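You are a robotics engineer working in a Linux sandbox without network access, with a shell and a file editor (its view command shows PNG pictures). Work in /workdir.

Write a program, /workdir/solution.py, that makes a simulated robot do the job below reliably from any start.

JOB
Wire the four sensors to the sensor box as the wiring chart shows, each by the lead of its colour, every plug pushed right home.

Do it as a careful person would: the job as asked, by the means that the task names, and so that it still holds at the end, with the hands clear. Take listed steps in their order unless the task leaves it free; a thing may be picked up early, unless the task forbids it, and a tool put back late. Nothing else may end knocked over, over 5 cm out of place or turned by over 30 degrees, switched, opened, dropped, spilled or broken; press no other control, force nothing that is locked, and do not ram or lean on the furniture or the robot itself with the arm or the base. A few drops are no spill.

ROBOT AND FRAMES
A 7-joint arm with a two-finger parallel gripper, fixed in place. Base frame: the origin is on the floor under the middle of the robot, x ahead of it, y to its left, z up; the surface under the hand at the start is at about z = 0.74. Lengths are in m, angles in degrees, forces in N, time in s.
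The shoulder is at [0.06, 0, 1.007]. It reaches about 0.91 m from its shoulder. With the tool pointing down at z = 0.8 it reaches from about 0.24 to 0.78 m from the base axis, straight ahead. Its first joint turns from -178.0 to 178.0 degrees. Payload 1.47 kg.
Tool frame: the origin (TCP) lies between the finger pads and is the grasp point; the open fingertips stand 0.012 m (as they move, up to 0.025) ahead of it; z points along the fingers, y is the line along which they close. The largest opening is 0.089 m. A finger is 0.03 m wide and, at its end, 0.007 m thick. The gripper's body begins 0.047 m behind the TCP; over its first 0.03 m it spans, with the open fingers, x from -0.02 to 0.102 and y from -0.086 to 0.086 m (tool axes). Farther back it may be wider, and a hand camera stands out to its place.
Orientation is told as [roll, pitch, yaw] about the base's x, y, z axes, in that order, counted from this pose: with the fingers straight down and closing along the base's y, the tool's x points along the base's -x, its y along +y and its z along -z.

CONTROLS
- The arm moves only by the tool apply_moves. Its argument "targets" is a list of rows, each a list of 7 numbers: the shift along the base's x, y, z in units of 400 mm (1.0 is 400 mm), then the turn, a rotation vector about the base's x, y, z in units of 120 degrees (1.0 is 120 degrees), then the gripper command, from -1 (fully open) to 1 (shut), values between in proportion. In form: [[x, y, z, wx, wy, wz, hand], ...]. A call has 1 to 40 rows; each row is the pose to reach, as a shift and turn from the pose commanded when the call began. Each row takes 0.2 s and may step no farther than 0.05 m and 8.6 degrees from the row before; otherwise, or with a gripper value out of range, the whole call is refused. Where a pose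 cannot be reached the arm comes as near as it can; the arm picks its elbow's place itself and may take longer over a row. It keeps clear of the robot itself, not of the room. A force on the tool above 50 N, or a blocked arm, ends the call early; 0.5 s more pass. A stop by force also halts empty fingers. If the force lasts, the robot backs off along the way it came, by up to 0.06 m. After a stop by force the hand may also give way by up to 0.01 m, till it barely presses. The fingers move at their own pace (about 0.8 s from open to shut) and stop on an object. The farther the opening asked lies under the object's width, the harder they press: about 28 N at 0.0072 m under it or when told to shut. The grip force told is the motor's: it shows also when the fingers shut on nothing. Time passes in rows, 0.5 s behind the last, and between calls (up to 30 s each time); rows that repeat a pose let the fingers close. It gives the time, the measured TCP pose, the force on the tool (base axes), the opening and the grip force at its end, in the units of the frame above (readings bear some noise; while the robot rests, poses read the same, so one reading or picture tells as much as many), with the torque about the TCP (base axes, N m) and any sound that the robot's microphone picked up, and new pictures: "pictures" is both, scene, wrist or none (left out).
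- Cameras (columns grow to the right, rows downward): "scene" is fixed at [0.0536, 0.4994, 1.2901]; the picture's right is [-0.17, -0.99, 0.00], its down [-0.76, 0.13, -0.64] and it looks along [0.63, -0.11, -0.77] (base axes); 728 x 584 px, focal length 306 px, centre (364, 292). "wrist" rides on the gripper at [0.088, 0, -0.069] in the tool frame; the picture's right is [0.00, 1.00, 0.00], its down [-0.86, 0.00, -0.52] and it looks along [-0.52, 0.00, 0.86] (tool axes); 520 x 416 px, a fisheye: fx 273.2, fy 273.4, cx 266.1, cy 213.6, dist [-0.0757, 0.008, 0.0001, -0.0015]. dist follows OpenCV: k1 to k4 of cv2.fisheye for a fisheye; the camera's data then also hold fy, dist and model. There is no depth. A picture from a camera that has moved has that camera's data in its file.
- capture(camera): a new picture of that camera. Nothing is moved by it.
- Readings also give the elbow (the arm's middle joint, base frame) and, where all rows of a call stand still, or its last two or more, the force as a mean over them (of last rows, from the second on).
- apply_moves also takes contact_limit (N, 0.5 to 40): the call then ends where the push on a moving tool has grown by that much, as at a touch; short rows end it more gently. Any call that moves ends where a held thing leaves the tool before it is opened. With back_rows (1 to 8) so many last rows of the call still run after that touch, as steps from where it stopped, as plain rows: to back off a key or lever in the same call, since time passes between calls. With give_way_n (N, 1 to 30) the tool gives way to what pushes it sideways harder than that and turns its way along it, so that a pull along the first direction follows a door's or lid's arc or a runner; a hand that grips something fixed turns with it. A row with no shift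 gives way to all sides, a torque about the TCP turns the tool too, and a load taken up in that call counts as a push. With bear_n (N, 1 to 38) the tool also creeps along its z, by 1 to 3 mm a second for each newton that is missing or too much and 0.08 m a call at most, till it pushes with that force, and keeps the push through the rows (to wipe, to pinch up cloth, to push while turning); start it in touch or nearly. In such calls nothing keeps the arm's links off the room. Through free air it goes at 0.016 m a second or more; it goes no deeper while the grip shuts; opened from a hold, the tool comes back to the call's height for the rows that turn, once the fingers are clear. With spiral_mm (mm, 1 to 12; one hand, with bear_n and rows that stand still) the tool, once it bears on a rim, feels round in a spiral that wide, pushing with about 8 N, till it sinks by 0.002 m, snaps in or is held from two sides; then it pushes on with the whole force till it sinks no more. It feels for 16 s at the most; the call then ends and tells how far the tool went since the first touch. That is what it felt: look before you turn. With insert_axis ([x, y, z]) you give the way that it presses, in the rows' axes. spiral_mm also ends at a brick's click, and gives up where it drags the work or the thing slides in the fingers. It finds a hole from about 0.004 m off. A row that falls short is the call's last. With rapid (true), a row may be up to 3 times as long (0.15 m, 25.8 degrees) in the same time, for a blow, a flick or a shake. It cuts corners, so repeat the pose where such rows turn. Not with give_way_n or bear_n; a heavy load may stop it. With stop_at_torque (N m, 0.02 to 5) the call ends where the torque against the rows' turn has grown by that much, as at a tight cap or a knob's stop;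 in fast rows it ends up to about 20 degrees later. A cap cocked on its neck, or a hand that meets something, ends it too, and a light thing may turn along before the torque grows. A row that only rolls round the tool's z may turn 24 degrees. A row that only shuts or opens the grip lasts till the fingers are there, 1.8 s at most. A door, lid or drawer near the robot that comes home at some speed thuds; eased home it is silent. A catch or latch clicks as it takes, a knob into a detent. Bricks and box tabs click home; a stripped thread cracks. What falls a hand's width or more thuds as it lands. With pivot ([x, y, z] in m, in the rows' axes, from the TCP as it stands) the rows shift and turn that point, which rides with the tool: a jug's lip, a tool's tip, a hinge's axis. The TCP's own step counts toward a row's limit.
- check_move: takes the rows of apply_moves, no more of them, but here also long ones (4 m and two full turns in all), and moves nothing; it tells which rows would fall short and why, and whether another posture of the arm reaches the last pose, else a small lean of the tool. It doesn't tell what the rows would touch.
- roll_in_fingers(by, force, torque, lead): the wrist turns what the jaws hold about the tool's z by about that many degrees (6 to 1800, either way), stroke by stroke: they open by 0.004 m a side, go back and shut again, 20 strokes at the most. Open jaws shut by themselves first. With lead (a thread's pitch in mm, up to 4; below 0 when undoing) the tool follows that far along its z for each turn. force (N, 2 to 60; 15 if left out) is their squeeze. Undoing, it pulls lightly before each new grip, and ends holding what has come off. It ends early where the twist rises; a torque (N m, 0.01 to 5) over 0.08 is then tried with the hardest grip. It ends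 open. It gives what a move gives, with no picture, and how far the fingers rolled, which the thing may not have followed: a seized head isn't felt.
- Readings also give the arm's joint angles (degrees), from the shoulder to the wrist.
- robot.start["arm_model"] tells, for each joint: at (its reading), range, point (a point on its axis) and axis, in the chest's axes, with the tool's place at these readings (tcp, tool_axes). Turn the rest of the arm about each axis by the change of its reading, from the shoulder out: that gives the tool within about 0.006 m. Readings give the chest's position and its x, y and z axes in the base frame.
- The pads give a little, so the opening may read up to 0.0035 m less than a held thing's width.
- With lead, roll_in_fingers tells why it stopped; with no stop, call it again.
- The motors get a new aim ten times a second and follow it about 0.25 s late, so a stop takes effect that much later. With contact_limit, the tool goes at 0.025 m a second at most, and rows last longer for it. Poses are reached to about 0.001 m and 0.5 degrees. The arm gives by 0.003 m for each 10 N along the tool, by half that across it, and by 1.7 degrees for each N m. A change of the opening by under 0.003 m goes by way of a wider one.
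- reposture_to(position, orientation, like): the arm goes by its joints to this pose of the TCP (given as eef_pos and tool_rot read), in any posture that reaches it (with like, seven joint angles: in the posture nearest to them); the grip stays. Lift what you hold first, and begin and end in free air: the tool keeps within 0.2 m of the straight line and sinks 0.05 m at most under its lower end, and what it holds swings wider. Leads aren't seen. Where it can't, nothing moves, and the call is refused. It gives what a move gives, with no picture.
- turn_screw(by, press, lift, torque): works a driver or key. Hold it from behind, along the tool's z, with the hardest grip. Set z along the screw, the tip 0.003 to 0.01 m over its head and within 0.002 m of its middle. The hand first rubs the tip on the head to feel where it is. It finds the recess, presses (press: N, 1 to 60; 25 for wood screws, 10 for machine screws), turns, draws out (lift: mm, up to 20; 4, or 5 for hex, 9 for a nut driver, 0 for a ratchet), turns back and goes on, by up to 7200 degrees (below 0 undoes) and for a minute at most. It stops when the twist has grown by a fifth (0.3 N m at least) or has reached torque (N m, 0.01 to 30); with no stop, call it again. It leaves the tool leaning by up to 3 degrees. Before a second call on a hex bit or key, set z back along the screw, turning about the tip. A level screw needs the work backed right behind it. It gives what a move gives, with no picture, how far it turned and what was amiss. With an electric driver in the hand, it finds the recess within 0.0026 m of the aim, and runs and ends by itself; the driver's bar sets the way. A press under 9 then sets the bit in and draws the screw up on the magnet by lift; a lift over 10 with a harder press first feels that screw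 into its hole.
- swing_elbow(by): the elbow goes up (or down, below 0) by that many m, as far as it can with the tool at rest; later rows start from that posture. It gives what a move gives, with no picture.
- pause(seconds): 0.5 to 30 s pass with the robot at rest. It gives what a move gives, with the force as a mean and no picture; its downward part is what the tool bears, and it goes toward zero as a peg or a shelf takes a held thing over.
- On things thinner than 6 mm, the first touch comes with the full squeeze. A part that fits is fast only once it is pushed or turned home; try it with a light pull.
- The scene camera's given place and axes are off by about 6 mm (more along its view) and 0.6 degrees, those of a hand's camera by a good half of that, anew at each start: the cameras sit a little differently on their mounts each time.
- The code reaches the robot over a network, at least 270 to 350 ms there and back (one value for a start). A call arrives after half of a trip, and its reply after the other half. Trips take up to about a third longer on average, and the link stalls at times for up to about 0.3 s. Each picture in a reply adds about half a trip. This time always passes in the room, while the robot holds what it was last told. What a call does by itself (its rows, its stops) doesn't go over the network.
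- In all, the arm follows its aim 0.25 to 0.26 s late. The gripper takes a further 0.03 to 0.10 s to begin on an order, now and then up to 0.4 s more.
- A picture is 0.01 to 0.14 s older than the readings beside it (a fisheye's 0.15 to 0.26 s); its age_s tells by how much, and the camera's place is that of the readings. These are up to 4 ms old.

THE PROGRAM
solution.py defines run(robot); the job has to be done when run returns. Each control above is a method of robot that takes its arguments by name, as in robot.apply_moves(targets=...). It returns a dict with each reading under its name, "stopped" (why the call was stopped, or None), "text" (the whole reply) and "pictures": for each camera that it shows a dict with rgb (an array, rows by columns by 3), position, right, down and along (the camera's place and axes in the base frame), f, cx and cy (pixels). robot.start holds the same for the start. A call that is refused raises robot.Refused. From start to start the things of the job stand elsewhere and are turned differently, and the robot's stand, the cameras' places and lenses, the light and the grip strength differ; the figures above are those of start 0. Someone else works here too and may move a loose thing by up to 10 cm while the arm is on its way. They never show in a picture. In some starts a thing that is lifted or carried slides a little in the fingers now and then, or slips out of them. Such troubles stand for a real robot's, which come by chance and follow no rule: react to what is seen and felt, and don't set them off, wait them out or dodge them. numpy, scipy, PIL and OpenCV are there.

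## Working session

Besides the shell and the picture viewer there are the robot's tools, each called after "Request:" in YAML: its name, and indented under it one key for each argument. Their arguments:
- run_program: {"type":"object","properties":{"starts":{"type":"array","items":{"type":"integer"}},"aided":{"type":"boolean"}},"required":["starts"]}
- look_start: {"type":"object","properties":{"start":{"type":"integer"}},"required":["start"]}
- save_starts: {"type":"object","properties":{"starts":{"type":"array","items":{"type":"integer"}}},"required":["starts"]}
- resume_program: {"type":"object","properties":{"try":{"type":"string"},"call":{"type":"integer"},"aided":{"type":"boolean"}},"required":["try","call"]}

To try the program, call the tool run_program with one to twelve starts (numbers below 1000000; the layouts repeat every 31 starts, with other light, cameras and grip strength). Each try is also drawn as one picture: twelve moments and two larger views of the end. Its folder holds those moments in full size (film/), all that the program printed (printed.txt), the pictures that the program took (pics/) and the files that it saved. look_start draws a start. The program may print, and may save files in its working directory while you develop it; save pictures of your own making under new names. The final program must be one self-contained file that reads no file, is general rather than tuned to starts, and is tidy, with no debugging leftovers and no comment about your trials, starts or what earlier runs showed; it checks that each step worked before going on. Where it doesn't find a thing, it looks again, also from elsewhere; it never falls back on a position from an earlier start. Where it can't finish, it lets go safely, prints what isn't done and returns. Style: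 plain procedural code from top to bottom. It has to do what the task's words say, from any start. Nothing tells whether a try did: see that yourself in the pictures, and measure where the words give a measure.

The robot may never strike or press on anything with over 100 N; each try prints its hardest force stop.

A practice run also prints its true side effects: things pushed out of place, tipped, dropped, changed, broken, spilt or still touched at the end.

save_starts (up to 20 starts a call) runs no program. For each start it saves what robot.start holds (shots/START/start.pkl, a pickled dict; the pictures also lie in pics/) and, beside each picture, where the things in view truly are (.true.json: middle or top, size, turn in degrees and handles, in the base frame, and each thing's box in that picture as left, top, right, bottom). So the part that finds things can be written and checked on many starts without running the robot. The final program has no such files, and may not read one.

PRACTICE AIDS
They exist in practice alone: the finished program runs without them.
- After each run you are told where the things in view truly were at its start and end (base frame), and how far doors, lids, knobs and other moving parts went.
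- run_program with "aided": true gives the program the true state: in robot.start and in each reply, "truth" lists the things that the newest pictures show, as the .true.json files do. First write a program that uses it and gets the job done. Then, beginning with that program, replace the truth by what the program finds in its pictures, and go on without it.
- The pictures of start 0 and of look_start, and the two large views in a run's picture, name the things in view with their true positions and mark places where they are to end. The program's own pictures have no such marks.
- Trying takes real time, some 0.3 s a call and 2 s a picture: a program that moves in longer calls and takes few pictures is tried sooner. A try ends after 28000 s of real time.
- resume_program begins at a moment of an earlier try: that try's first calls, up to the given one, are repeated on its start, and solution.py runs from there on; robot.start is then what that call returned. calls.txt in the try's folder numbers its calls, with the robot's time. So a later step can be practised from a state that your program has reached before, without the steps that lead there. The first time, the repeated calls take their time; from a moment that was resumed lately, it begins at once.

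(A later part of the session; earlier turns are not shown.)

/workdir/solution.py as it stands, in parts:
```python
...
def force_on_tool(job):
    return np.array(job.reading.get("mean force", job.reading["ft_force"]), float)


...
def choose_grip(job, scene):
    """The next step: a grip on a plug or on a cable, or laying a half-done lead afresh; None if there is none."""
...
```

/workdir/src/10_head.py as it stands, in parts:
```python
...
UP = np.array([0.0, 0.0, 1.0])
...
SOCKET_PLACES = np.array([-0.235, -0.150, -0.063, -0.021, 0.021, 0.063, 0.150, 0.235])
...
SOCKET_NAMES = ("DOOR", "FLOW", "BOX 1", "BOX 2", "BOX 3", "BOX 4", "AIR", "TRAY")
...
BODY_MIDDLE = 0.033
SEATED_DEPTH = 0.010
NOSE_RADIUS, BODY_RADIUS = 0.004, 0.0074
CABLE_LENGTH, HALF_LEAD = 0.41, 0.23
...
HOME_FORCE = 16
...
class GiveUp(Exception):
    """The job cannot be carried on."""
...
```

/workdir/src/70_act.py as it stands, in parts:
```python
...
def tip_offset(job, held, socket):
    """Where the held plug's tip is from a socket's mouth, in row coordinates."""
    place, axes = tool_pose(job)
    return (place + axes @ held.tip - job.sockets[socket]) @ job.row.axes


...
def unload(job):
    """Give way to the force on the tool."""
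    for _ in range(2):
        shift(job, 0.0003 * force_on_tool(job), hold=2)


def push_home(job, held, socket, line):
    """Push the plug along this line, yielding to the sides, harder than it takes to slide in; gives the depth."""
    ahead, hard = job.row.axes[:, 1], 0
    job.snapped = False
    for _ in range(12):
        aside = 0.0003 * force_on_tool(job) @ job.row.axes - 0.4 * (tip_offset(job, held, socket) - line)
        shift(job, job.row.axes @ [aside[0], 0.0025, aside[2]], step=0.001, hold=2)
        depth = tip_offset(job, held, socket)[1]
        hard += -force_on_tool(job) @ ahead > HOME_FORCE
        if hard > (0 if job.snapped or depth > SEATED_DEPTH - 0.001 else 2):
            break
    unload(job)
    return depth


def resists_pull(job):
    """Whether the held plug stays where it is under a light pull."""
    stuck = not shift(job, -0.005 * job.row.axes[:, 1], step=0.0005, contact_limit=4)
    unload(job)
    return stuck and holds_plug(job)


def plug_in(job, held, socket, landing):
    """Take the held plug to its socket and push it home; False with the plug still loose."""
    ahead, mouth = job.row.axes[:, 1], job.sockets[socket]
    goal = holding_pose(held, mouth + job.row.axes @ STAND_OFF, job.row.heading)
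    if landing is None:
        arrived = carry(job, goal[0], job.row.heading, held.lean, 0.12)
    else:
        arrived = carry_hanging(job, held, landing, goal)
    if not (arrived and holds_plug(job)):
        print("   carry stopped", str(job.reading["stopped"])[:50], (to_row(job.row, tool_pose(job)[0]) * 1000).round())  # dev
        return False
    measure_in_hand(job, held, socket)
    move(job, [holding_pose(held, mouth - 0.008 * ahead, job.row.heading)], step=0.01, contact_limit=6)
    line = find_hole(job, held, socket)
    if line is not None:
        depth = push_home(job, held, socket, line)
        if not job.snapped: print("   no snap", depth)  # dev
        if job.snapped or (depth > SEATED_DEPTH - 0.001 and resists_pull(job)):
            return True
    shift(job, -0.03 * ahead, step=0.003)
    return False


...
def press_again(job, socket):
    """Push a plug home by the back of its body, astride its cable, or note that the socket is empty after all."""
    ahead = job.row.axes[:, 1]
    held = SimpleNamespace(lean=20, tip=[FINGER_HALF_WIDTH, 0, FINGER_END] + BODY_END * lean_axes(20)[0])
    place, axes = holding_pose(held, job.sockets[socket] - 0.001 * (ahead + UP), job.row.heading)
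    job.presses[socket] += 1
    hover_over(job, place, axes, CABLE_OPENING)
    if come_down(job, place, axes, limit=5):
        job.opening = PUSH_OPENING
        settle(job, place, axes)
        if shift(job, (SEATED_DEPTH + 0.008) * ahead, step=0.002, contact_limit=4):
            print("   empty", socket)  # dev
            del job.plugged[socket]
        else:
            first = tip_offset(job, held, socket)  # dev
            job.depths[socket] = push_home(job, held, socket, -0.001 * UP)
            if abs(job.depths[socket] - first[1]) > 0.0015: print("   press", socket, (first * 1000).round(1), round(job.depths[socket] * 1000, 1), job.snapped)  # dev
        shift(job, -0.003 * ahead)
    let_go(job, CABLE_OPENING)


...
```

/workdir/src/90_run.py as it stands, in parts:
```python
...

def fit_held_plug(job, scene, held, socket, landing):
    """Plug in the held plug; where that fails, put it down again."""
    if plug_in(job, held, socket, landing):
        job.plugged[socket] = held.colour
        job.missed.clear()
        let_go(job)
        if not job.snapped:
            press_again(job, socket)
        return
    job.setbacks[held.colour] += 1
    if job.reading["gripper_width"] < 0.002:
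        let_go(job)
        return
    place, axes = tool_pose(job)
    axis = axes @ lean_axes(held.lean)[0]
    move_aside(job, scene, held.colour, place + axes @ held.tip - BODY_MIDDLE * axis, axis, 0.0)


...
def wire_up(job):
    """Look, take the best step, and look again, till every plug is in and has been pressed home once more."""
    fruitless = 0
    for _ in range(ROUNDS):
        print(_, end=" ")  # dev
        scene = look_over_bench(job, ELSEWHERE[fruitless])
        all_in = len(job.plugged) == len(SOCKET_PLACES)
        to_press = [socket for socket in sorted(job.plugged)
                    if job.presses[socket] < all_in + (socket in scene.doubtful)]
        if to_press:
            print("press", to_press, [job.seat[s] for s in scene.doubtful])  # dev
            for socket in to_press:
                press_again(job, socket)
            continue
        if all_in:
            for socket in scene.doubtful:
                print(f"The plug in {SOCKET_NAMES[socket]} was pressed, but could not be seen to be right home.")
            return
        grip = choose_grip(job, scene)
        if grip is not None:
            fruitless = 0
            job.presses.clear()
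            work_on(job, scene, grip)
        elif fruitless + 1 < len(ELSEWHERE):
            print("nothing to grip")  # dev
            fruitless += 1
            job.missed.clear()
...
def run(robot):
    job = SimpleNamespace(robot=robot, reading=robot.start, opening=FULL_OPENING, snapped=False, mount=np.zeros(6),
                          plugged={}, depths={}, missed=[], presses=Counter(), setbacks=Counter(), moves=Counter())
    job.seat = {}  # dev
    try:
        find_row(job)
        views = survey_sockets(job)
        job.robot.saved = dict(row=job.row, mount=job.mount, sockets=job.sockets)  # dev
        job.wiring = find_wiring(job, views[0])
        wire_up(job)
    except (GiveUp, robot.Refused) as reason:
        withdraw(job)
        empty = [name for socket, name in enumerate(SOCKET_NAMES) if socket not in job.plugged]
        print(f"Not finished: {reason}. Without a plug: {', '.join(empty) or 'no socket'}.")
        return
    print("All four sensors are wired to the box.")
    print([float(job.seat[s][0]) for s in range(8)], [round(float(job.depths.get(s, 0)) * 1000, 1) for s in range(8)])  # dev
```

```bash
cd /workdir && cat src/40_row.py src/45_chart.py
```

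```text
# ------------------------------------------------------ the row of devices

def bearing_of_leads(job):
    """The direction from the base in which the first picture shows lead colours; else the hand's."""
    view = latest_view(job)
    add_colours(view, middle_colour(view))
    line, column = np.nonzero(np.maximum(view.shows["green"], view.shows["purple"]) * (view.bright > 0.3) > 0.6)
    points = at_height(view, np.column_stack([column, line]), BENCH_Z)
    points = points[np.hypot(points[:, 0], points[:, 1]) < 1.2]
    return heading_of(np.median(points, axis=0) if len(points) > 30 else view.tool_place)


def guess_row(view, bearing):
    """The row's rough pose from the devices' colours, or None."""
    seen = clear_of_hand(view)
    red = (np.abs(wrap(view.hue - 2)) < 14) & (view.strength > 0.35)
    blue = (np.abs(wrap(view.hue + 133)) < 18) & (view.strength > 0.4)
    dark = (view.bright < 0.8) & ~red & ~blue
    bench = (view.bright > 0.72) & (view.strength < 0.1)
    parts = [(red, -0.235, 0.020, 0.048), (blue, -0.150, 0.020, 0.048), (dark, 0.0, 0.085, 0.058),
             (dark, 0.150, 0.020, 0.048)]
    probes = []
    for mask, middle, half, depth in parts:
        spread = middle + np.linspace(-half, half, 5)
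        probes.append((mask, 0.078, [(s, d) for s in spread for d in (0.002, depth)]))
        probes.append((mask, 0.012, [(s, 0.0) for s in spread]))
    probes.append((bench, 0.0, [(s, -0.010) for s in np.linspace(-0.25, 0.25, 21)]))
    cell, half = 0.003, 200
    corner = view.place * [1, 1, 0] + 0.15 * level(bearing) - [half * cell, half * cell, 0]
    grid = plane_points(corner, [0, cell, 0], [cell, 0, 0], 2 * half, 2 * half)
    maps = [sample(mask & seen, project(view, grid + (BENCH_Z + z) * UP)) for mask, z, _ in probes]
    best_score, best = 0.62 * len(probes), None
    for heading in bearing + np.arange(-50, 51, 2.0):
        axes, score = make_row(corner, heading).axes[:2, :2], 0
        for values, (_, _, spots) in zip(maps, probes):
            for i, j in (np.array(spots) @ axes.T / cell).round().astype(int):
                score = score + values[90 + i:310 + i, 90 + j:310 + j] / len(spots)
        i, j = np.unravel_index(score.argmax(), score.shape)
        if score[i, j] > best_score:
            best_score, best = score[i, j], make_row(grid[90 + i, 90 + j] + BENCH_Z * UP, heading)
    return best


def face_picture(view, row, middle, half_width, half_height, cell):
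    """The picture laid onto the upright plane through a point, with the points that its pixels show."""
    columns, lines, right = int(half_width / cell), int(half_height / cell), row.axes[:, 0]
    points = plane_points(middle + cell * (lines * UP - columns * right), cell * right, -cell * UP,
                          2 * columns + 1, 2 * lines + 1)
    return sample(view.rgb, project(view, points)), points


def ring_response(picture, cell):
    """How much each place of a face picture looks like a socket: a bright ring round a dark hole."""
    size = int(0.011 / cell)
    radius = np.hypot(*np.mgrid[-size:size + 1, -size:size + 1]) * cell
    pattern = np.exp(-((radius - 0.0084) / 0.0011) ** 2) - 0.7 * (radius < 0.0042)
    grey = np.log(picture.mean(-1) + 10).astype(np.float32)
    grey += np.random.default_rng(0).normal(0, 0.02, grey.shape).astype(np.float32)
    return np.pad(cv2.matchTemplate(grey, pattern.astype(np.float32), cv2.TM_CCOEFF_NORMED), size)


def align_row(view, row):
    """The row's pose from the eight sockets in a picture from in front, or None."""
    cell = 0.0005
    picture, points = face_picture(view, row, from_row(row, [0, 0, SOCKET_HEIGHT]), 0.31, 0.045, cell)
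    response = cv2.dilate(ring_response(picture, cell), np.ones((5, 5), np.uint8))
    best_score, best = 0.3, None
    for turn in np.arange(-6, 6.1, 0.5):
        for depth in np.arange(-0.02, 0.021, 0.002):
            tried = make_row(from_row(row, [0, depth, 0]), row.heading + turn)
            slide, lift = np.meshgrid(np.arange(-0.02, 0.021, 0.001), np.arange(-0.012, 0.013, 0.002))
            local = np.stack(np.broadcast_arrays(slide[..., None] + SOCKET_PLACES, 0.0,
                                                 lift[..., None] + SOCKET_HEIGHT), -1)
            eye, ray = to_row(row, view.place), (from_row(tried, local) - view.place) @ row.axes
            on_plane = eye - ray * eye[1] / ray[..., 1:2] - to_row(row, points[0, 0])
            score = sample(response, on_plane[..., ::2] * [1, -1] / cell).mean(-1) - 3 * np.abs(lift)
            k = np.unravel_index(score.argmax(), score.shape)
            if score[k] > best_score:
                best_score, best = score[k], make_row(from_row(tried, [slide[k], 0, lift[k]]), tried.heading)
    return best


def find_ring(view, row, expected, reach):
    """The pixel of the socket's middle near the expected point, or None."""
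    sight = view.place - expected
    if np.linalg.norm(sight) > 0.27 or -unit(sight) @ row.axes[:, 1] < 0.33:
        return None
    cell = 0.00025
    picture, points = face_picture(view, row, expected, 0.0125 + reach, 0.0125 + reach, cell)
    response = ring_response(picture, cell)
    line, column = np.unravel_index(response.argmax(), response.shape)
    around = points[max(line - 44, 0):line + 45:11, max(column - 44, 0):column + 45:11]
    if response[line, column] < 0.35 or sample(view.seen, project(view, around)).min() < 1:
        return None
    grey = np.log(picture.mean(-1) + 10)
    grey = ndimage.gaussian_filter(grey, 1) - ndimage.gaussian_filter(grey, 12)
    radii, angles = np.arange(4, 42)[:, None], np.arange(48) * np.pi / 24

    def asymmetry(middle):
        circles = ndimage.map_coordinates(grey, [line + middle[1] + radii * np.sin(angles),
                                                 column + middle[0] + radii * np.cos(angles)], order=1, mode="nearest")
        return (circles - circles.mean(1, keepdims=True)).ravel()

    across, down = least_squares(asymmetry, [0.1, 0.1], loss="soft_l1", f_scale=0.05, max_nfev=20).x
    return project(view, points[line, column] + cell * (across * row.axes[:, 0] - down * UP))


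def adjust(views, row, mount, sockets, reach):
    """Fit the camera's mount, the row and its sockets to the rings seen; also gives the error in pixels."""
    sightings = []
    for index, view in enumerate(views):
        for socket, point in enumerate(sockets):
            pixel = find_ring(with_mount(view, mount), row, point, reach)
            if pixel is not None:
                sightings.append((index, socket, pixel))
    if len(sightings) < 20 or len({socket for _, socket, _ in sightings}) < 8:
        return row, mount, sockets, np.inf
    drawing = np.column_stack([SOCKET_PLACES, np.zeros(8), np.full(8, SOCKET_HEIGHT)])

    def unpack(x):
        fitted = make_row(x[6:9], np.degrees(x[9]))
        return fitted, x[:6], from_row(fitted, drawing + x[10:].reshape(8, 3))

    def errors(x):
        points, cameras = unpack(x)[2], [with_mount(view, x[:6]) for view in views]
        misses = [project(cameras[index], points[socket]) - pixel for index, socket, pixel in sightings]
        return np.concatenate([*misses, x[:3] * 0.2 / 0.006, x[3:6] * 0.2 / 0.007, x[10:] * 0.2 / 0.0003])

    first = np.concatenate([mount, row.origin, [np.radians(row.heading)], np.zeros(24)])
    fit = least_squares(errors, first, loss="soft_l1", f_scale=0.3, x_scale=0.001)
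    return *unpack(fit.x), float(np.median(np.linalg.norm(fit.fun[:2 * len(sightings)].reshape(-1, 2), axis=1)))


def look_at_row(job, place, turn, lean):
    """A picture from a place in row coordinates, the hand turned against the row by so much."""
    return colour_view(job, look_from(job, from_row(job.row, place), hand_axes(job.row.heading + turn, lean)))


def find_row(job):
    """Look round for the row of devices and leave its pose in job.row."""
    first = bearing_of_leads(job)
    job.opening = WORK_OPENING
    for turn in (0, 20, -20, 45, -45, 75, -75, 110, -110):
        bearing = first + turn
        pose = camera_pose(0.50 * level(bearing) + (BENCH_Z + 0.41) * UP, hand_axes(bearing, 42))
        if not reposture(job, *pose):
            continue
        set_opening(job, WORK_OPENING, rows=4, pictures="wrist")
        view = latest_view(job)
        job.bench_rgb = middle_colour(view)
        job.row = guess_row(add_colours(view, job.bench_rgb), bearing)
        if job.row is not None:
            return
    raise GiveUp("the sensors and the box were not found")


def survey_sockets(job):
    """Measure the sockets and the camera's mount; gives the pictures taken."""
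    for height in (0.20, 0.18, 0.22):
        front = look_at_row(job, (0, -0.17, height), 0, 50)
        row = align_row(front, job.row)
        if row is None:
            continue
        job.row = row
        views = [front] + [look_at_row(job, place, turn, lean) for place, turn, lean in (
            ((-0.17, -0.10, 0.16), 0, 40), ((-0.13, -0.07, 0.15), 0, 22), ((-0.10, -0.11, 0.15), -60, 15),
            ((0.00, -0.08, 0.15), 0, 22), ((0.10, -0.11, 0.15), 60, 15), ((0.18, -0.07, 0.15), 0, 22),
            ((0.15, -0.11, 0.17), 0, 45))]
        mount = job.mount
        sockets = from_row(row, [(s, 0, SOCKET_HEIGHT) for s in SOCKET_PLACES])
        for reach in (0.014, 0.004):
            row, mount, sockets, error = adjust(views, row, mount, sockets, reach)
        if error < 0.7:
            job.row, job.mount, job.sockets = row, mount, sockets
            return [with_mount(view, mount) for view in views]
    raise GiveUp("the sockets could not be measured")



# --------------------------------------------------------------- the chart

def chart_lines(view, row, points):
    """The two ends of each lead's line, as pixels of the straightened picture, from the top line down."""
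    eye, ray = to_row(row, view.place), (points - view.place) @ row.axes
    behind_row = eye[2] + ray[..., 2] * (0.06 - eye[1]) / ray[..., 1] > 0.07
    pixels, lines = project(view, points), []
    for colour in LEADS:
        labels, count = ndimage.label((sample(view.shows[colour] * view.seen, pixels) > 0.5) & behind_row)
        if count == 0:
            return None
        widths = [box[1].stop - box[1].start for box in ndimage.find_objects(labels)]
        spots = np.argwhere(labels == np.argmax(widths) + 1)[:, ::-1].astype(float)
        middle = spots.mean(0)
        way = np.linalg.svd(spots - middle, full_matrices=False)[2][0]
        way *= np.sign(way[0])
        along = (spots - middle) @ way
        lines.append((colour, middle + np.percentile(along, [1, 99])[:, None] * way))
    return sorted(lines, key=lambda line: line[1][:, 1].mean())


def read_chart(view, front, row):
    """For each lead's colour the sensor's and the box's socket that the chart gives, or None."""
    ahead = unit(row.axes[:, 1] - 0.65 * UP)
    right, down = row.axes[:, 0] / 350, np.cross(ahead, row.axes[:, 0]) / 350
    points = plane_points(view.place + ahead - 400 * right - 250 * down, right, down, 800, 500)
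    lines = chart_lines(view, row, points)
    if lines is None:
        return None
    ends = np.concatenate([line for _, line in lines])
    upright = np.array([[x, 60.0 + 100 * k] for k in range(4) for x in (200.0, 500.0)])
    warp = cv2.findHomography(ends, upright)[0]
    if warp is None or np.abs(cv2.perspectiveTransform(ends[None], warp)[0] - upright).max() > 12:
        return None
    chart = cv2.warpPerspective(sample(view.relative, project(view, points)), warp, (720, 400))
    frames = np.array([np.median(chart[76 + 100 * k:81 + 100 * k, 50:180], axis=(0, 1)) for k in range(4)])
    unlike = np.linalg.norm(frames[:, None] - np.array(SENSOR_COLOURS) / BENCH_RGB, axis=-1)
    labels = [-face_picture(front, row, from_row(row, [SOCKET_PLACES[socket], 0, NUMBER_HEIGHT]), 0.006, 0.008,
                            0.00035)[0].mean(-1) for socket in BOX_SOCKETS]
    alike = np.array([[cv2.matchTemplate(chart[12 + 100 * k:76 + 100 * k, 628:682].mean(-1), label,
                                         cv2.TM_CCOEFF_NORMED).max() for label in labels] for k in range(4)])
    sensors, numbers = linear_sum_assignment(unlike)[1], linear_sum_assignment(-alike)[1]
    if alike[range(4), numbers].min() < 0.6:
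        return None
    return {colour: (SENSOR_SOCKETS[sensor], BOX_SOCKETS[number])
            for (colour, _), sensor, number in zip(lines, sensors, numbers)}


def find_wiring(job, front):
    """Read the chart, from further places if need be."""
    for place, turn, lean in (((0, -0.09, 0.36), 0, 64), ((0, -0.13, 0.36), 0, 68), ((-0.08, -0.08, 0.35), -10, 60),
                              ((0.08, -0.08, 0.35), 10, 60), ((0, -0.05, 0.33), 0, 62)):
        wiring = read_chart(look_at_row(job, place, turn, lean), front, job.row)
        if wiring is not None:
            return wiring
    raise GiveUp("the wiring chart could not be read")
```

```bash
cd /workdir && cat src/50_plugs.py; cat devtail.py; ls
```

```text
# ------------------------------------------------------------ seeing plugs

def plug_shape(tip, axis, spare=0.0):
    """Points whose hull holds a plug."""
    side = unit(np.cross(axis, UP))
    angles = np.arange(8)[:, None] * np.pi / 4
    ring = (BODY_RADIUS + 0.001 + spare) * (np.cos(angles) * side + np.sin(angles) * np.cross(side, axis))
    return np.concatenate([tip + spare * axis + ring, tip - (PLUG_END + spare) * axis + ring])


def seated_tip(job, socket):
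    return job.sockets[socket] + SEATED_DEPTH * job.row.axes[:, 1]


def mark_free(job, view):
    """Note in the view which pixels can show a loose plug."""
    shapes = [from_row(job.row, block_corners(*block)) for block in DEVICE_BLOCKS]
    shapes += [plug_shape(seated_tip(job, socket), job.row.axes[:, 1]) for socket in job.plugged]
    view.free = view.seen & ~outline(view, shapes)
    return view


def plug_likeness(view, colour, middles, axes):
    """How well plugs with these body middles and axes match the picture, and whether they lie in sight."""
    sides = unit(np.cross(axes, UP))

    def probe(image, alongs, acrosses):
        spots = np.array([(a, b) for a in alongs for b in acrosses]) / 1000
        points = middles[:, None] + spots[:, :1] * axes[:, None] + spots[:, 1:] * sides[:, None]
        return sample(image, project(view, points)).mean(-1)

    shown = np.minimum(view.shows[colour] / 0.7, 1) * view.free
    dark = np.clip((0.62 - view.bright) / 0.3, 0, 1) * (view.strength < 0.25) * view.free
    flanks = np.minimum(probe(shown, (-8, 0, 8), (-14,)), probe(shown, (-8, 0, 8), (14,)))
    score = (0.7 * probe(shown, (-9, -4, 0, 4, 9), (-5, 0, 5)) + 0.3 * probe(dark, (26, 28, 30), (-1.5, 1.5))
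             - 0.4 * probe(shown, (17, 20), (-4, 0, 4)) - 0.5 * flanks)
    end_on = np.abs((unit(view.place - middles) * axes).sum(-1)) > 0.8
    return score, (probe(view.free, (-9, 0, 9, 28), (0,)) > 0.7) & ~end_on


def plug_guesses(job, view, colour):
    """Body middles and axes of what looks like a plug lying on the bench."""
    cell = 0.002
    grid = plane_points(from_row(job.row, [-0.36, 0.03, BODY_RADIUS]), cell * job.row.axes[:, 0],
                        -cell * job.row.axes[:, 1], 350, 180)
    thick = cv2.blur(np.minimum(sample(view.shows[colour] * view.free, project(view, grid)) / 0.7, 1), (5, 5))
    spots = grid[thick > max(0.65, np.sort(thick, axis=None)[-900])]
    if len(spots) == 0:
        return []
    ways = np.array([level(heading) for heading in range(0, 360, 10)])
    middles, axes = np.repeat(spots, len(ways), axis=0), np.tile(ways, (len(spots), 1))
    score, guesses = plug_likeness(view, colour, middles, axes)[0], []
    while score.max() > 0.42 and len(guesses) < 4:
        best = score.argmax()
        guesses.append((middles[best], axes[best]))
        score[np.linalg.norm(middles - middles[best], axis=1) < 0.012] = 0
    return guesses


def likeness_in_views(views, colour, middles, axes):
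    """The mean match over the views that have the plugs in sight."""
    scores, in_sight = zip(*(plug_likeness(view, colour, middles, axes) for view in views))
    return (np.sum(np.multiply(scores, in_sight), 0) + 0.1) / (np.sum(in_sight, 0) + 0.2)


def plug_outline(view, tip, axis):
    """Points on a plug's outline, the outward directions there, and which of them belong to the dark nose."""
    sight = view.place - tip
    side = unit(np.cross(axis, sight))
    top = np.cross(side, axis)
    rim = top if sight @ axis < 0 else -top
    edges = [(tip - back * axis + sign * BODY_RADIUS * side, sign * side, False)
             for back in np.linspace(COLLAR_END + 0.003, BODY_END - 0.003, 6) for sign in (-1, 1)]
    edges += [(tip - COLLAR_END * axis + BODY_RADIUS * (np.cos(a) * top + np.sin(a) * side), axis, False)
              for a in (-0.6, -0.3, 0, 0.3, 0.6)]
    edges += [(tip - back * axis + sign * NOSE_RADIUS * side, sign * side, True)
              for back in (0.002, 0.0035, 0.005, 0.0065) for sign in (-1, 1)]
    edges += [(tip + NOSE_RADIUS * (np.cos(a) * rim + np.sin(a) * side), axis, True) for a in (-0.4, 0, 0.4)]
    return tuple(np.array(part) for part in zip(*edges))


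def find_edges(view, colour, tip, axis, reach):
    """Pixels where the picture has the outline's edges, their normals, and which were found."""
    points, outward, of_nose = plug_outline(view, tip, axis)
    pixels = project(view, points)
    normals = project(view, points + 0.001 * outward) - pixels
    reach = max(reach * 1000 * np.linalg.norm(normals, axis=1).max(), 1.5)
    offsets, normals = np.arange(-reach - 1.25, reach + 1.3, 0.25), unit(normals + 1e-9)
    lines = pixels[:, None] + offsets[:, None] * normals[:, None]
    profile = np.where(of_nose[:, None], -sample(np.minimum(view.bright, 0.8), lines),
                       sample(view.shows[colour], lines))
    fall = ndimage.gaussian_filter1d(profile[:, :-8] - profile[:, 8:], 1.5, axis=1, mode="nearest")
    peak, each = fall[:, 1:-1].argmax(1) + 1, np.arange(len(fall))
    before, at, after = fall[each, peak - 1], fall[each, peak], fall[each, peak + 1]
    between = np.clip(0.5 * (after - before) / np.maximum(2 * at - before - after, 1e-6), -1, 1)
    found = (at > 0.12) & (at >= np.maximum(before, after)) & (sample(view.free, lines).min(1) > 0.5)
    return pixels + (offsets[peak + 4] + 0.25 * between)[:, None] * normals, normals, found


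def fit_plug(views, colour, tip, axis, firmness=1):
    """The plug whose outline fits the views best; firmness holds it to the given height and slope."""
    first = np.array([*(tip - BODY_MIDDLE * axis), np.radians(heading_of(axis)), np.arcsin(axis[2])])

    def unpack(x):
        way = np.cos(x[4]) * level(np.degrees(x[3])) + np.sin(x[4]) * UP
        return x[:3] + BODY_MIDDLE * way, way

    def errors(x):
        misses = [(((project(view, plug_outline(view, *unpack(x))[0]) - pixels) * normals).sum(1))[found]
                  for view, (pixels, normals, found) in zip(views, edges)]
        return np.concatenate([*misses, (x - first) * [30, 30, 150 * firmness, 1, 4 * firmness]])

    x = first
    for reach in (0.004, 0.002, 0.0015):
        edges = [find_edges(view, colour, *unpack(x), reach) for view in views]
        x = least_squares(errors, x, loss="soft_l1", f_scale=0.4, x_scale=[0.001, 0.001, 0.001, 0.03, 0.03],
                          max_nfev=8).x
    tip, axis = unpack(x)
    score = likeness_in_views(views, colour, x[None, :3], axis[None])[0]
    visible = sum(sample(view.free, project(view, plug_outline(view, tip, axis)[0])).sum() for view in views)
    agreement = np.exp(-(errors(x)[:-5] / 0.9) ** 2).sum() / max(visible, 20)
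    return SimpleNamespace(colour=colour, tip=tip, axis=axis, middle=x[:3], score=(score + agreement) / 2)


def plug_distance(first, second):
    """How near the axes of two plugs' bodies come, seen from above."""
    along = np.linspace(-0.012, 0.012, 5)[:, None]
    return cdist((first.middle + along * first.axis)[:, :2], (second.middle + along * second.axis)[:, :2]).min()


def find_plugs(job, views, colour):
    """The loose plugs of a lead that the views show."""
    height, slide, turn, slope = (values.reshape(-1, 1) for values in np.meshgrid(
        np.arange(0, 0.04, 0.0025), (-0.003, 0, 0.003), (0, -15, 15, 165, 180, 195),
        (0, -0.25, 0.25, -0.55, 0.55, -0.95)))
    starts = []
    for view in views:
        for middle, axis in plug_guesses(job, view, colour):
            middles = middle + height * (view.place - middle) / (view.place - middle)[2] + slide * axis
            axes = unit(np.cos(np.radians(turn)) * axis + np.sin(np.radians(turn)) * np.cross(UP, axis) + slope * UP)
            scores = likeness_in_views(views, colour, middles, axes)
            for best in {np.argmax(scores - 0.1 * np.abs(axes[:, 2])), np.argmax(scores - np.abs(axes[:, 2]))}:
                starts.append((scores[best], middles[best], axes[best]))
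    fitted, plugs = [], []
    for score, middle, axis in sorted(starts, key=lambda start: -start[0]):
        if score > 0.42 and all(np.linalg.norm(middle - plug.middle) > 0.006 or axis @ plug.axis < 0.96
                                for plug in fitted):
            fitted.append(fit_plug(views, colour, middle + BODY_MIDDLE * axis, axis))
    for plug in sorted(fitted, key=lambda plug: -plug.score):
        over_bench = block_distance(to_row(job.row, plug.middle), (-0.34, -0.255, 0.001), (0.4, 0.05, 0.1)) < 0
        if plug.score > 0.5 and over_bench and all(plug_distance(plug, other) > 0.009 for other in plugs):
            plugs.append(plug)
    return plugs[:2 - list(job.plugged.values()).count(colour)]


def find_cable(job, views, colour, plugs):
    """Points in space at which the views agree that they show this lead, apart from its plugs."""
    heights, found = np.arange(0.002, 0.066, 0.002), [np.zeros((0, 3))]
    for view in views:
        pixels = np.argwhere(view.shows[colour] * view.free > 0.4)[:, ::-1]
        local = to_row(job.row, at_height(view, pixels, job.row.origin[2]))
        pixels = pixels[(np.abs(local[:, 0] + 0.03) < 0.38) & (np.abs(local[:, 1] + 0.17) < 0.21)]
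        if len(pixels) == 0:
            continue
        points = at_height(view, pixels[:, None], job.row.origin[2] + heights[:, None])
        support = sum(sample(np.where(other.free, np.minimum(other.shows[colour], 0.7), 0.25), project(other, points))
                      for other in views if other is not view) - 3 * heights
        found.append(points[np.arange(len(points)), support.argmax(1)][support.max(1) > 0.62])
    points = np.concatenate(found)
    _, first, counts = np.unique(np.round(points / 0.003), axis=0, return_index=True, return_counts=True)
    points = points[first[counts > 1]]
    for plug in plugs:
        if plug.colour == colour:
            back = np.clip((plug.tip - points) @ plug.axis, 0, BODY_END)
            points = points[np.linalg.norm((points - plug.tip + back[:, None] * plug.axis)[:, :2], axis=1) > 0.011]
    return points[(cdist(points, points) < 0.007).sum(1) > 2]


def is_seated(job, views, socket):
    """Whether the views show the lead's plug in this socket, with no gap."""
    colour, ahead = job.plugged[socket], job.row.axes[:, 1]
    views = [SimpleNamespace(**{**vars(view), "free": view.seen}) for view in views]
    plug = fit_plug(views, colour, seated_tip(job, socket), ahead, firmness=10)
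    offset = (plug.tip - seated_tip(job, socket)) @ job.row.axes
    job.seat[socket] = (round(offset[1] * 1000, 1), round(plug.score, 2))  # dev
    return plug.score > 0.35 and offset[1] > -0.0025


def look_over_bench(job, aside):
    """Three pictures of the bench, with the loose plugs, the cables and the sockets whose plugs don't look home."""
    job.opening = WORK_OPENING
    place, lean = LOOKOUTS[0]
    go_by_joints(job, *camera_pose(from_row(job.row, np.add(place, aside)), hand_axes(job.row.heading, lean)))
    views = [look_at_row(job, np.add(place, aside), 0, lean) for place, lean in LOOKOUTS]
    doubtful = [socket for socket in job.plugged if not is_seated(job, views, socket)]
    views = [mark_free(job, view) for view in views]
    plugs = [plug for colour in LEADS for plug in find_plugs(job, views, colour)]
    return SimpleNamespace(views=views, plugs=plugs, doubtful=doubtful,
                           cables={colour: find_cable(job, views, colour, plugs) for colour in LEADS})


# ---- development only
import pickle as _pickle, traceback as _tb, time as _time
_real_run = run
class _Rec:
    def __init__(s, robot):
        s._r = robot; s.start = robot.start; s.Refused = robot.Refused; s.log = [('start', {}, robot.start)]; s.saved = None
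    def __getattr__(s, name):
        f = getattr(s._r, name)
        def g(**kw):
            r = f(**kw); s.log.append((name, kw, r)); return r
        return g
def run(robot):
    rec = _Rec(robot); t = _time.process_time()
    try:
        _real_run(rec)
    except Exception:
        print(_tb.format_exc())
    finally:
        _pickle.dump(dict(log=rec.log, saved=rec.saved), open('log.pkl', 'wb'))
        print('cpu', round(_time.process_time() - t))
build.sh
cal0.pkl
cal0.py
col.py
dev.py
devtail.py
droptail.py
exp_tail.py
final_017.py
kin.py
mkres.py
mot.py
pics
rp.py
runs
shots
sol.py
solution.py
src
src_012
src_014
src_015
src_016
src_017
src_018
start0
t.py
t2.py
t_row.py
v
```

```bash
cd /workdir && cp -r src src_019 && python3 - <<'EOF'
import re
p='src/70_act.py'; s=open(p).read()
s=s.replace('''    """Push the plug along this line, yielding to the sides, harder than it takes to slide in; gives the depth."""''',
'''    """Push the plug along this line, yielding to the sides, harder than it takes to slide in, and note the depth."""''')
s=s.replace('''        depth = tip_offset(job, held, socket)[1]
        hard += -force_on_tool(job) @ ahead > HOME_FORCE
        if hard > (0 if job.snapped or depth > SEATED_DEPTH - 0.001 else 2):
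            break
    unload(job)
    return depth
''','''        job.depths[socket] = tip_offset(job, held, socket)[1]
        hard += -force_on_tool(job) @ ahead > HOME_FORCE
        if hard > (0 if job.snapped or job.depths[socket] > DEEP_ENOUGH else 2):
            break
    unload(job)
''')
s=s.replace('''        depth = push_home(job, held, socket, line)
        if not job.snapped: print("   no snap", depth)  # dev
        if job.snapped or (depth > SEATED_DEPTH - 0.001 and resists_pull(job)):
''','''        push_home(job, held, socket, line)
        if not job.snapped: print("   no snap", job.depths[socket])  # dev
        if job.snapped or (job.depths[socket] > DEEP_ENOUGH and resists_pull(job)):
''')
s=s.replace('''            job.depths[socket] = push_home(job, held, socket, -0.001 * UP)
''','''            push_home(job, held, socket, -0.001 * UP)
''')
open(p,'w').write(s)
p='src/10_head.py'; s=open(p).read()
s=s.replace("SEATED_DEPTH = 0.010\n","SEATED_DEPTH, DEEP_ENOUGH = 0.010, 0.009\n")
open(p,'w').write(s)
p='src/90_run.py'; s=open(p).read()
old=s[s.index("        all_in = len(job.plugged)"):s.index("        grip = choose_grip(job, scene)")]
new='''        all_in = len(job.plugged) == len(SOCKET_PLACES)
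        doubtful = [socket for socket in job.plugged if socket in scene.doubtful or job.depths[socket] < DEEP_ENOUGH]
        to_press = [socket for socket in sorted(job.plugged) if job.presses[socket] < all_in + (socket in doubtful)]
        if to_press:
            print("press", to_press, [(s, job.seat[s], round(job.depths[s], 4)) for s in doubtful])  # dev
            for socket in to_press:
                press_again(job, socket)
            continue
        if all_in and doubtful:
            raise GiveUp(f"the plugs in {named(doubtful)} were pressed, but don't look or feel right home")
        if all_in:
            return
'''
s=s.replace(old,new)
s=s.replace('''        empty = [name for socket, name in enumerate(SOCKET_NAMES) if socket not in job.plugged]
        print(f"Not finished: {reason}. Without a plug: {', '.join(empty) or 'no socket'}.")
''','''        empty = set(range(len(SOCKET_NAMES))) - set(job.plugged)
        print(f"Not finished: {reason}. Without a plug: {named(empty) or 'no socket'}.")
''')
s=s.replace('''def fit_held_plug(''','''def named(sockets):
    return ", ".join(SOCKET_NAMES[socket] for socket in sorted(sockets))


def fit_held_plug(''',1)
open(p,'w').write(s)
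EOF
./build.sh final && awk 'length>120' solution.py; python3 -m pyflakes solution.py 2>&1 | head; ./build.sh; sed -n 45,85p src/90_run.py
```

```text
python3.13: No module named pyflakes
        socket = seated_socket(job, grip.colour)
        held = pull_out(job, socket)
        if held is not None:
            fit_held_plug(job, scene, held, socket, plan_landing(job, scene, grip.colour, socket))


def wire_up(job):
    """Look, take the best step, and look again, till every plug is in and has been pressed home once more."""
    fruitless = 0
    for _ in range(ROUNDS):
        print(_, end=" ")  # dev
        scene = look_over_bench(job, ELSEWHERE[fruitless])
        all_in = len(job.plugged) == len(SOCKET_PLACES)
        doubtful = [socket for socket in job.plugged if socket in scene.doubtful or job.depths[socket] < DEEP_ENOUGH]
        to_press = [socket for socket in sorted(job.plugged) if job.presses[socket] < all_in + (socket in doubtful)]
        if to_press:
            print("press", to_press, [(s, job.seat[s], round(job.depths[s], 4)) for s in doubtful])  # dev
            for socket in to_press:
                press_again(job, socket)
            continue
        if all_in and doubtful:
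            raise GiveUp(f"the plugs in {named(doubtful)} were pressed, but don't look or feel right home")
        if all_in:
            return
        grip = choose_grip(job, scene)
        if grip is not None:
            fruitless = 0
            job.presses.clear()
            work_on(job, scene, grip)
        elif fruitless + 1 < len(ELSEWHERE):
            print("nothing to grip")  # dev
            fruitless += 1
            job.missed.clear()
        else:
            raise GiveUp("no loose lead was found where it can be gripped")
    raise GiveUp("too many steps failed")


def withdraw(job):
    """Put down what the fingers may hold, and rise clear."""
    try:
```

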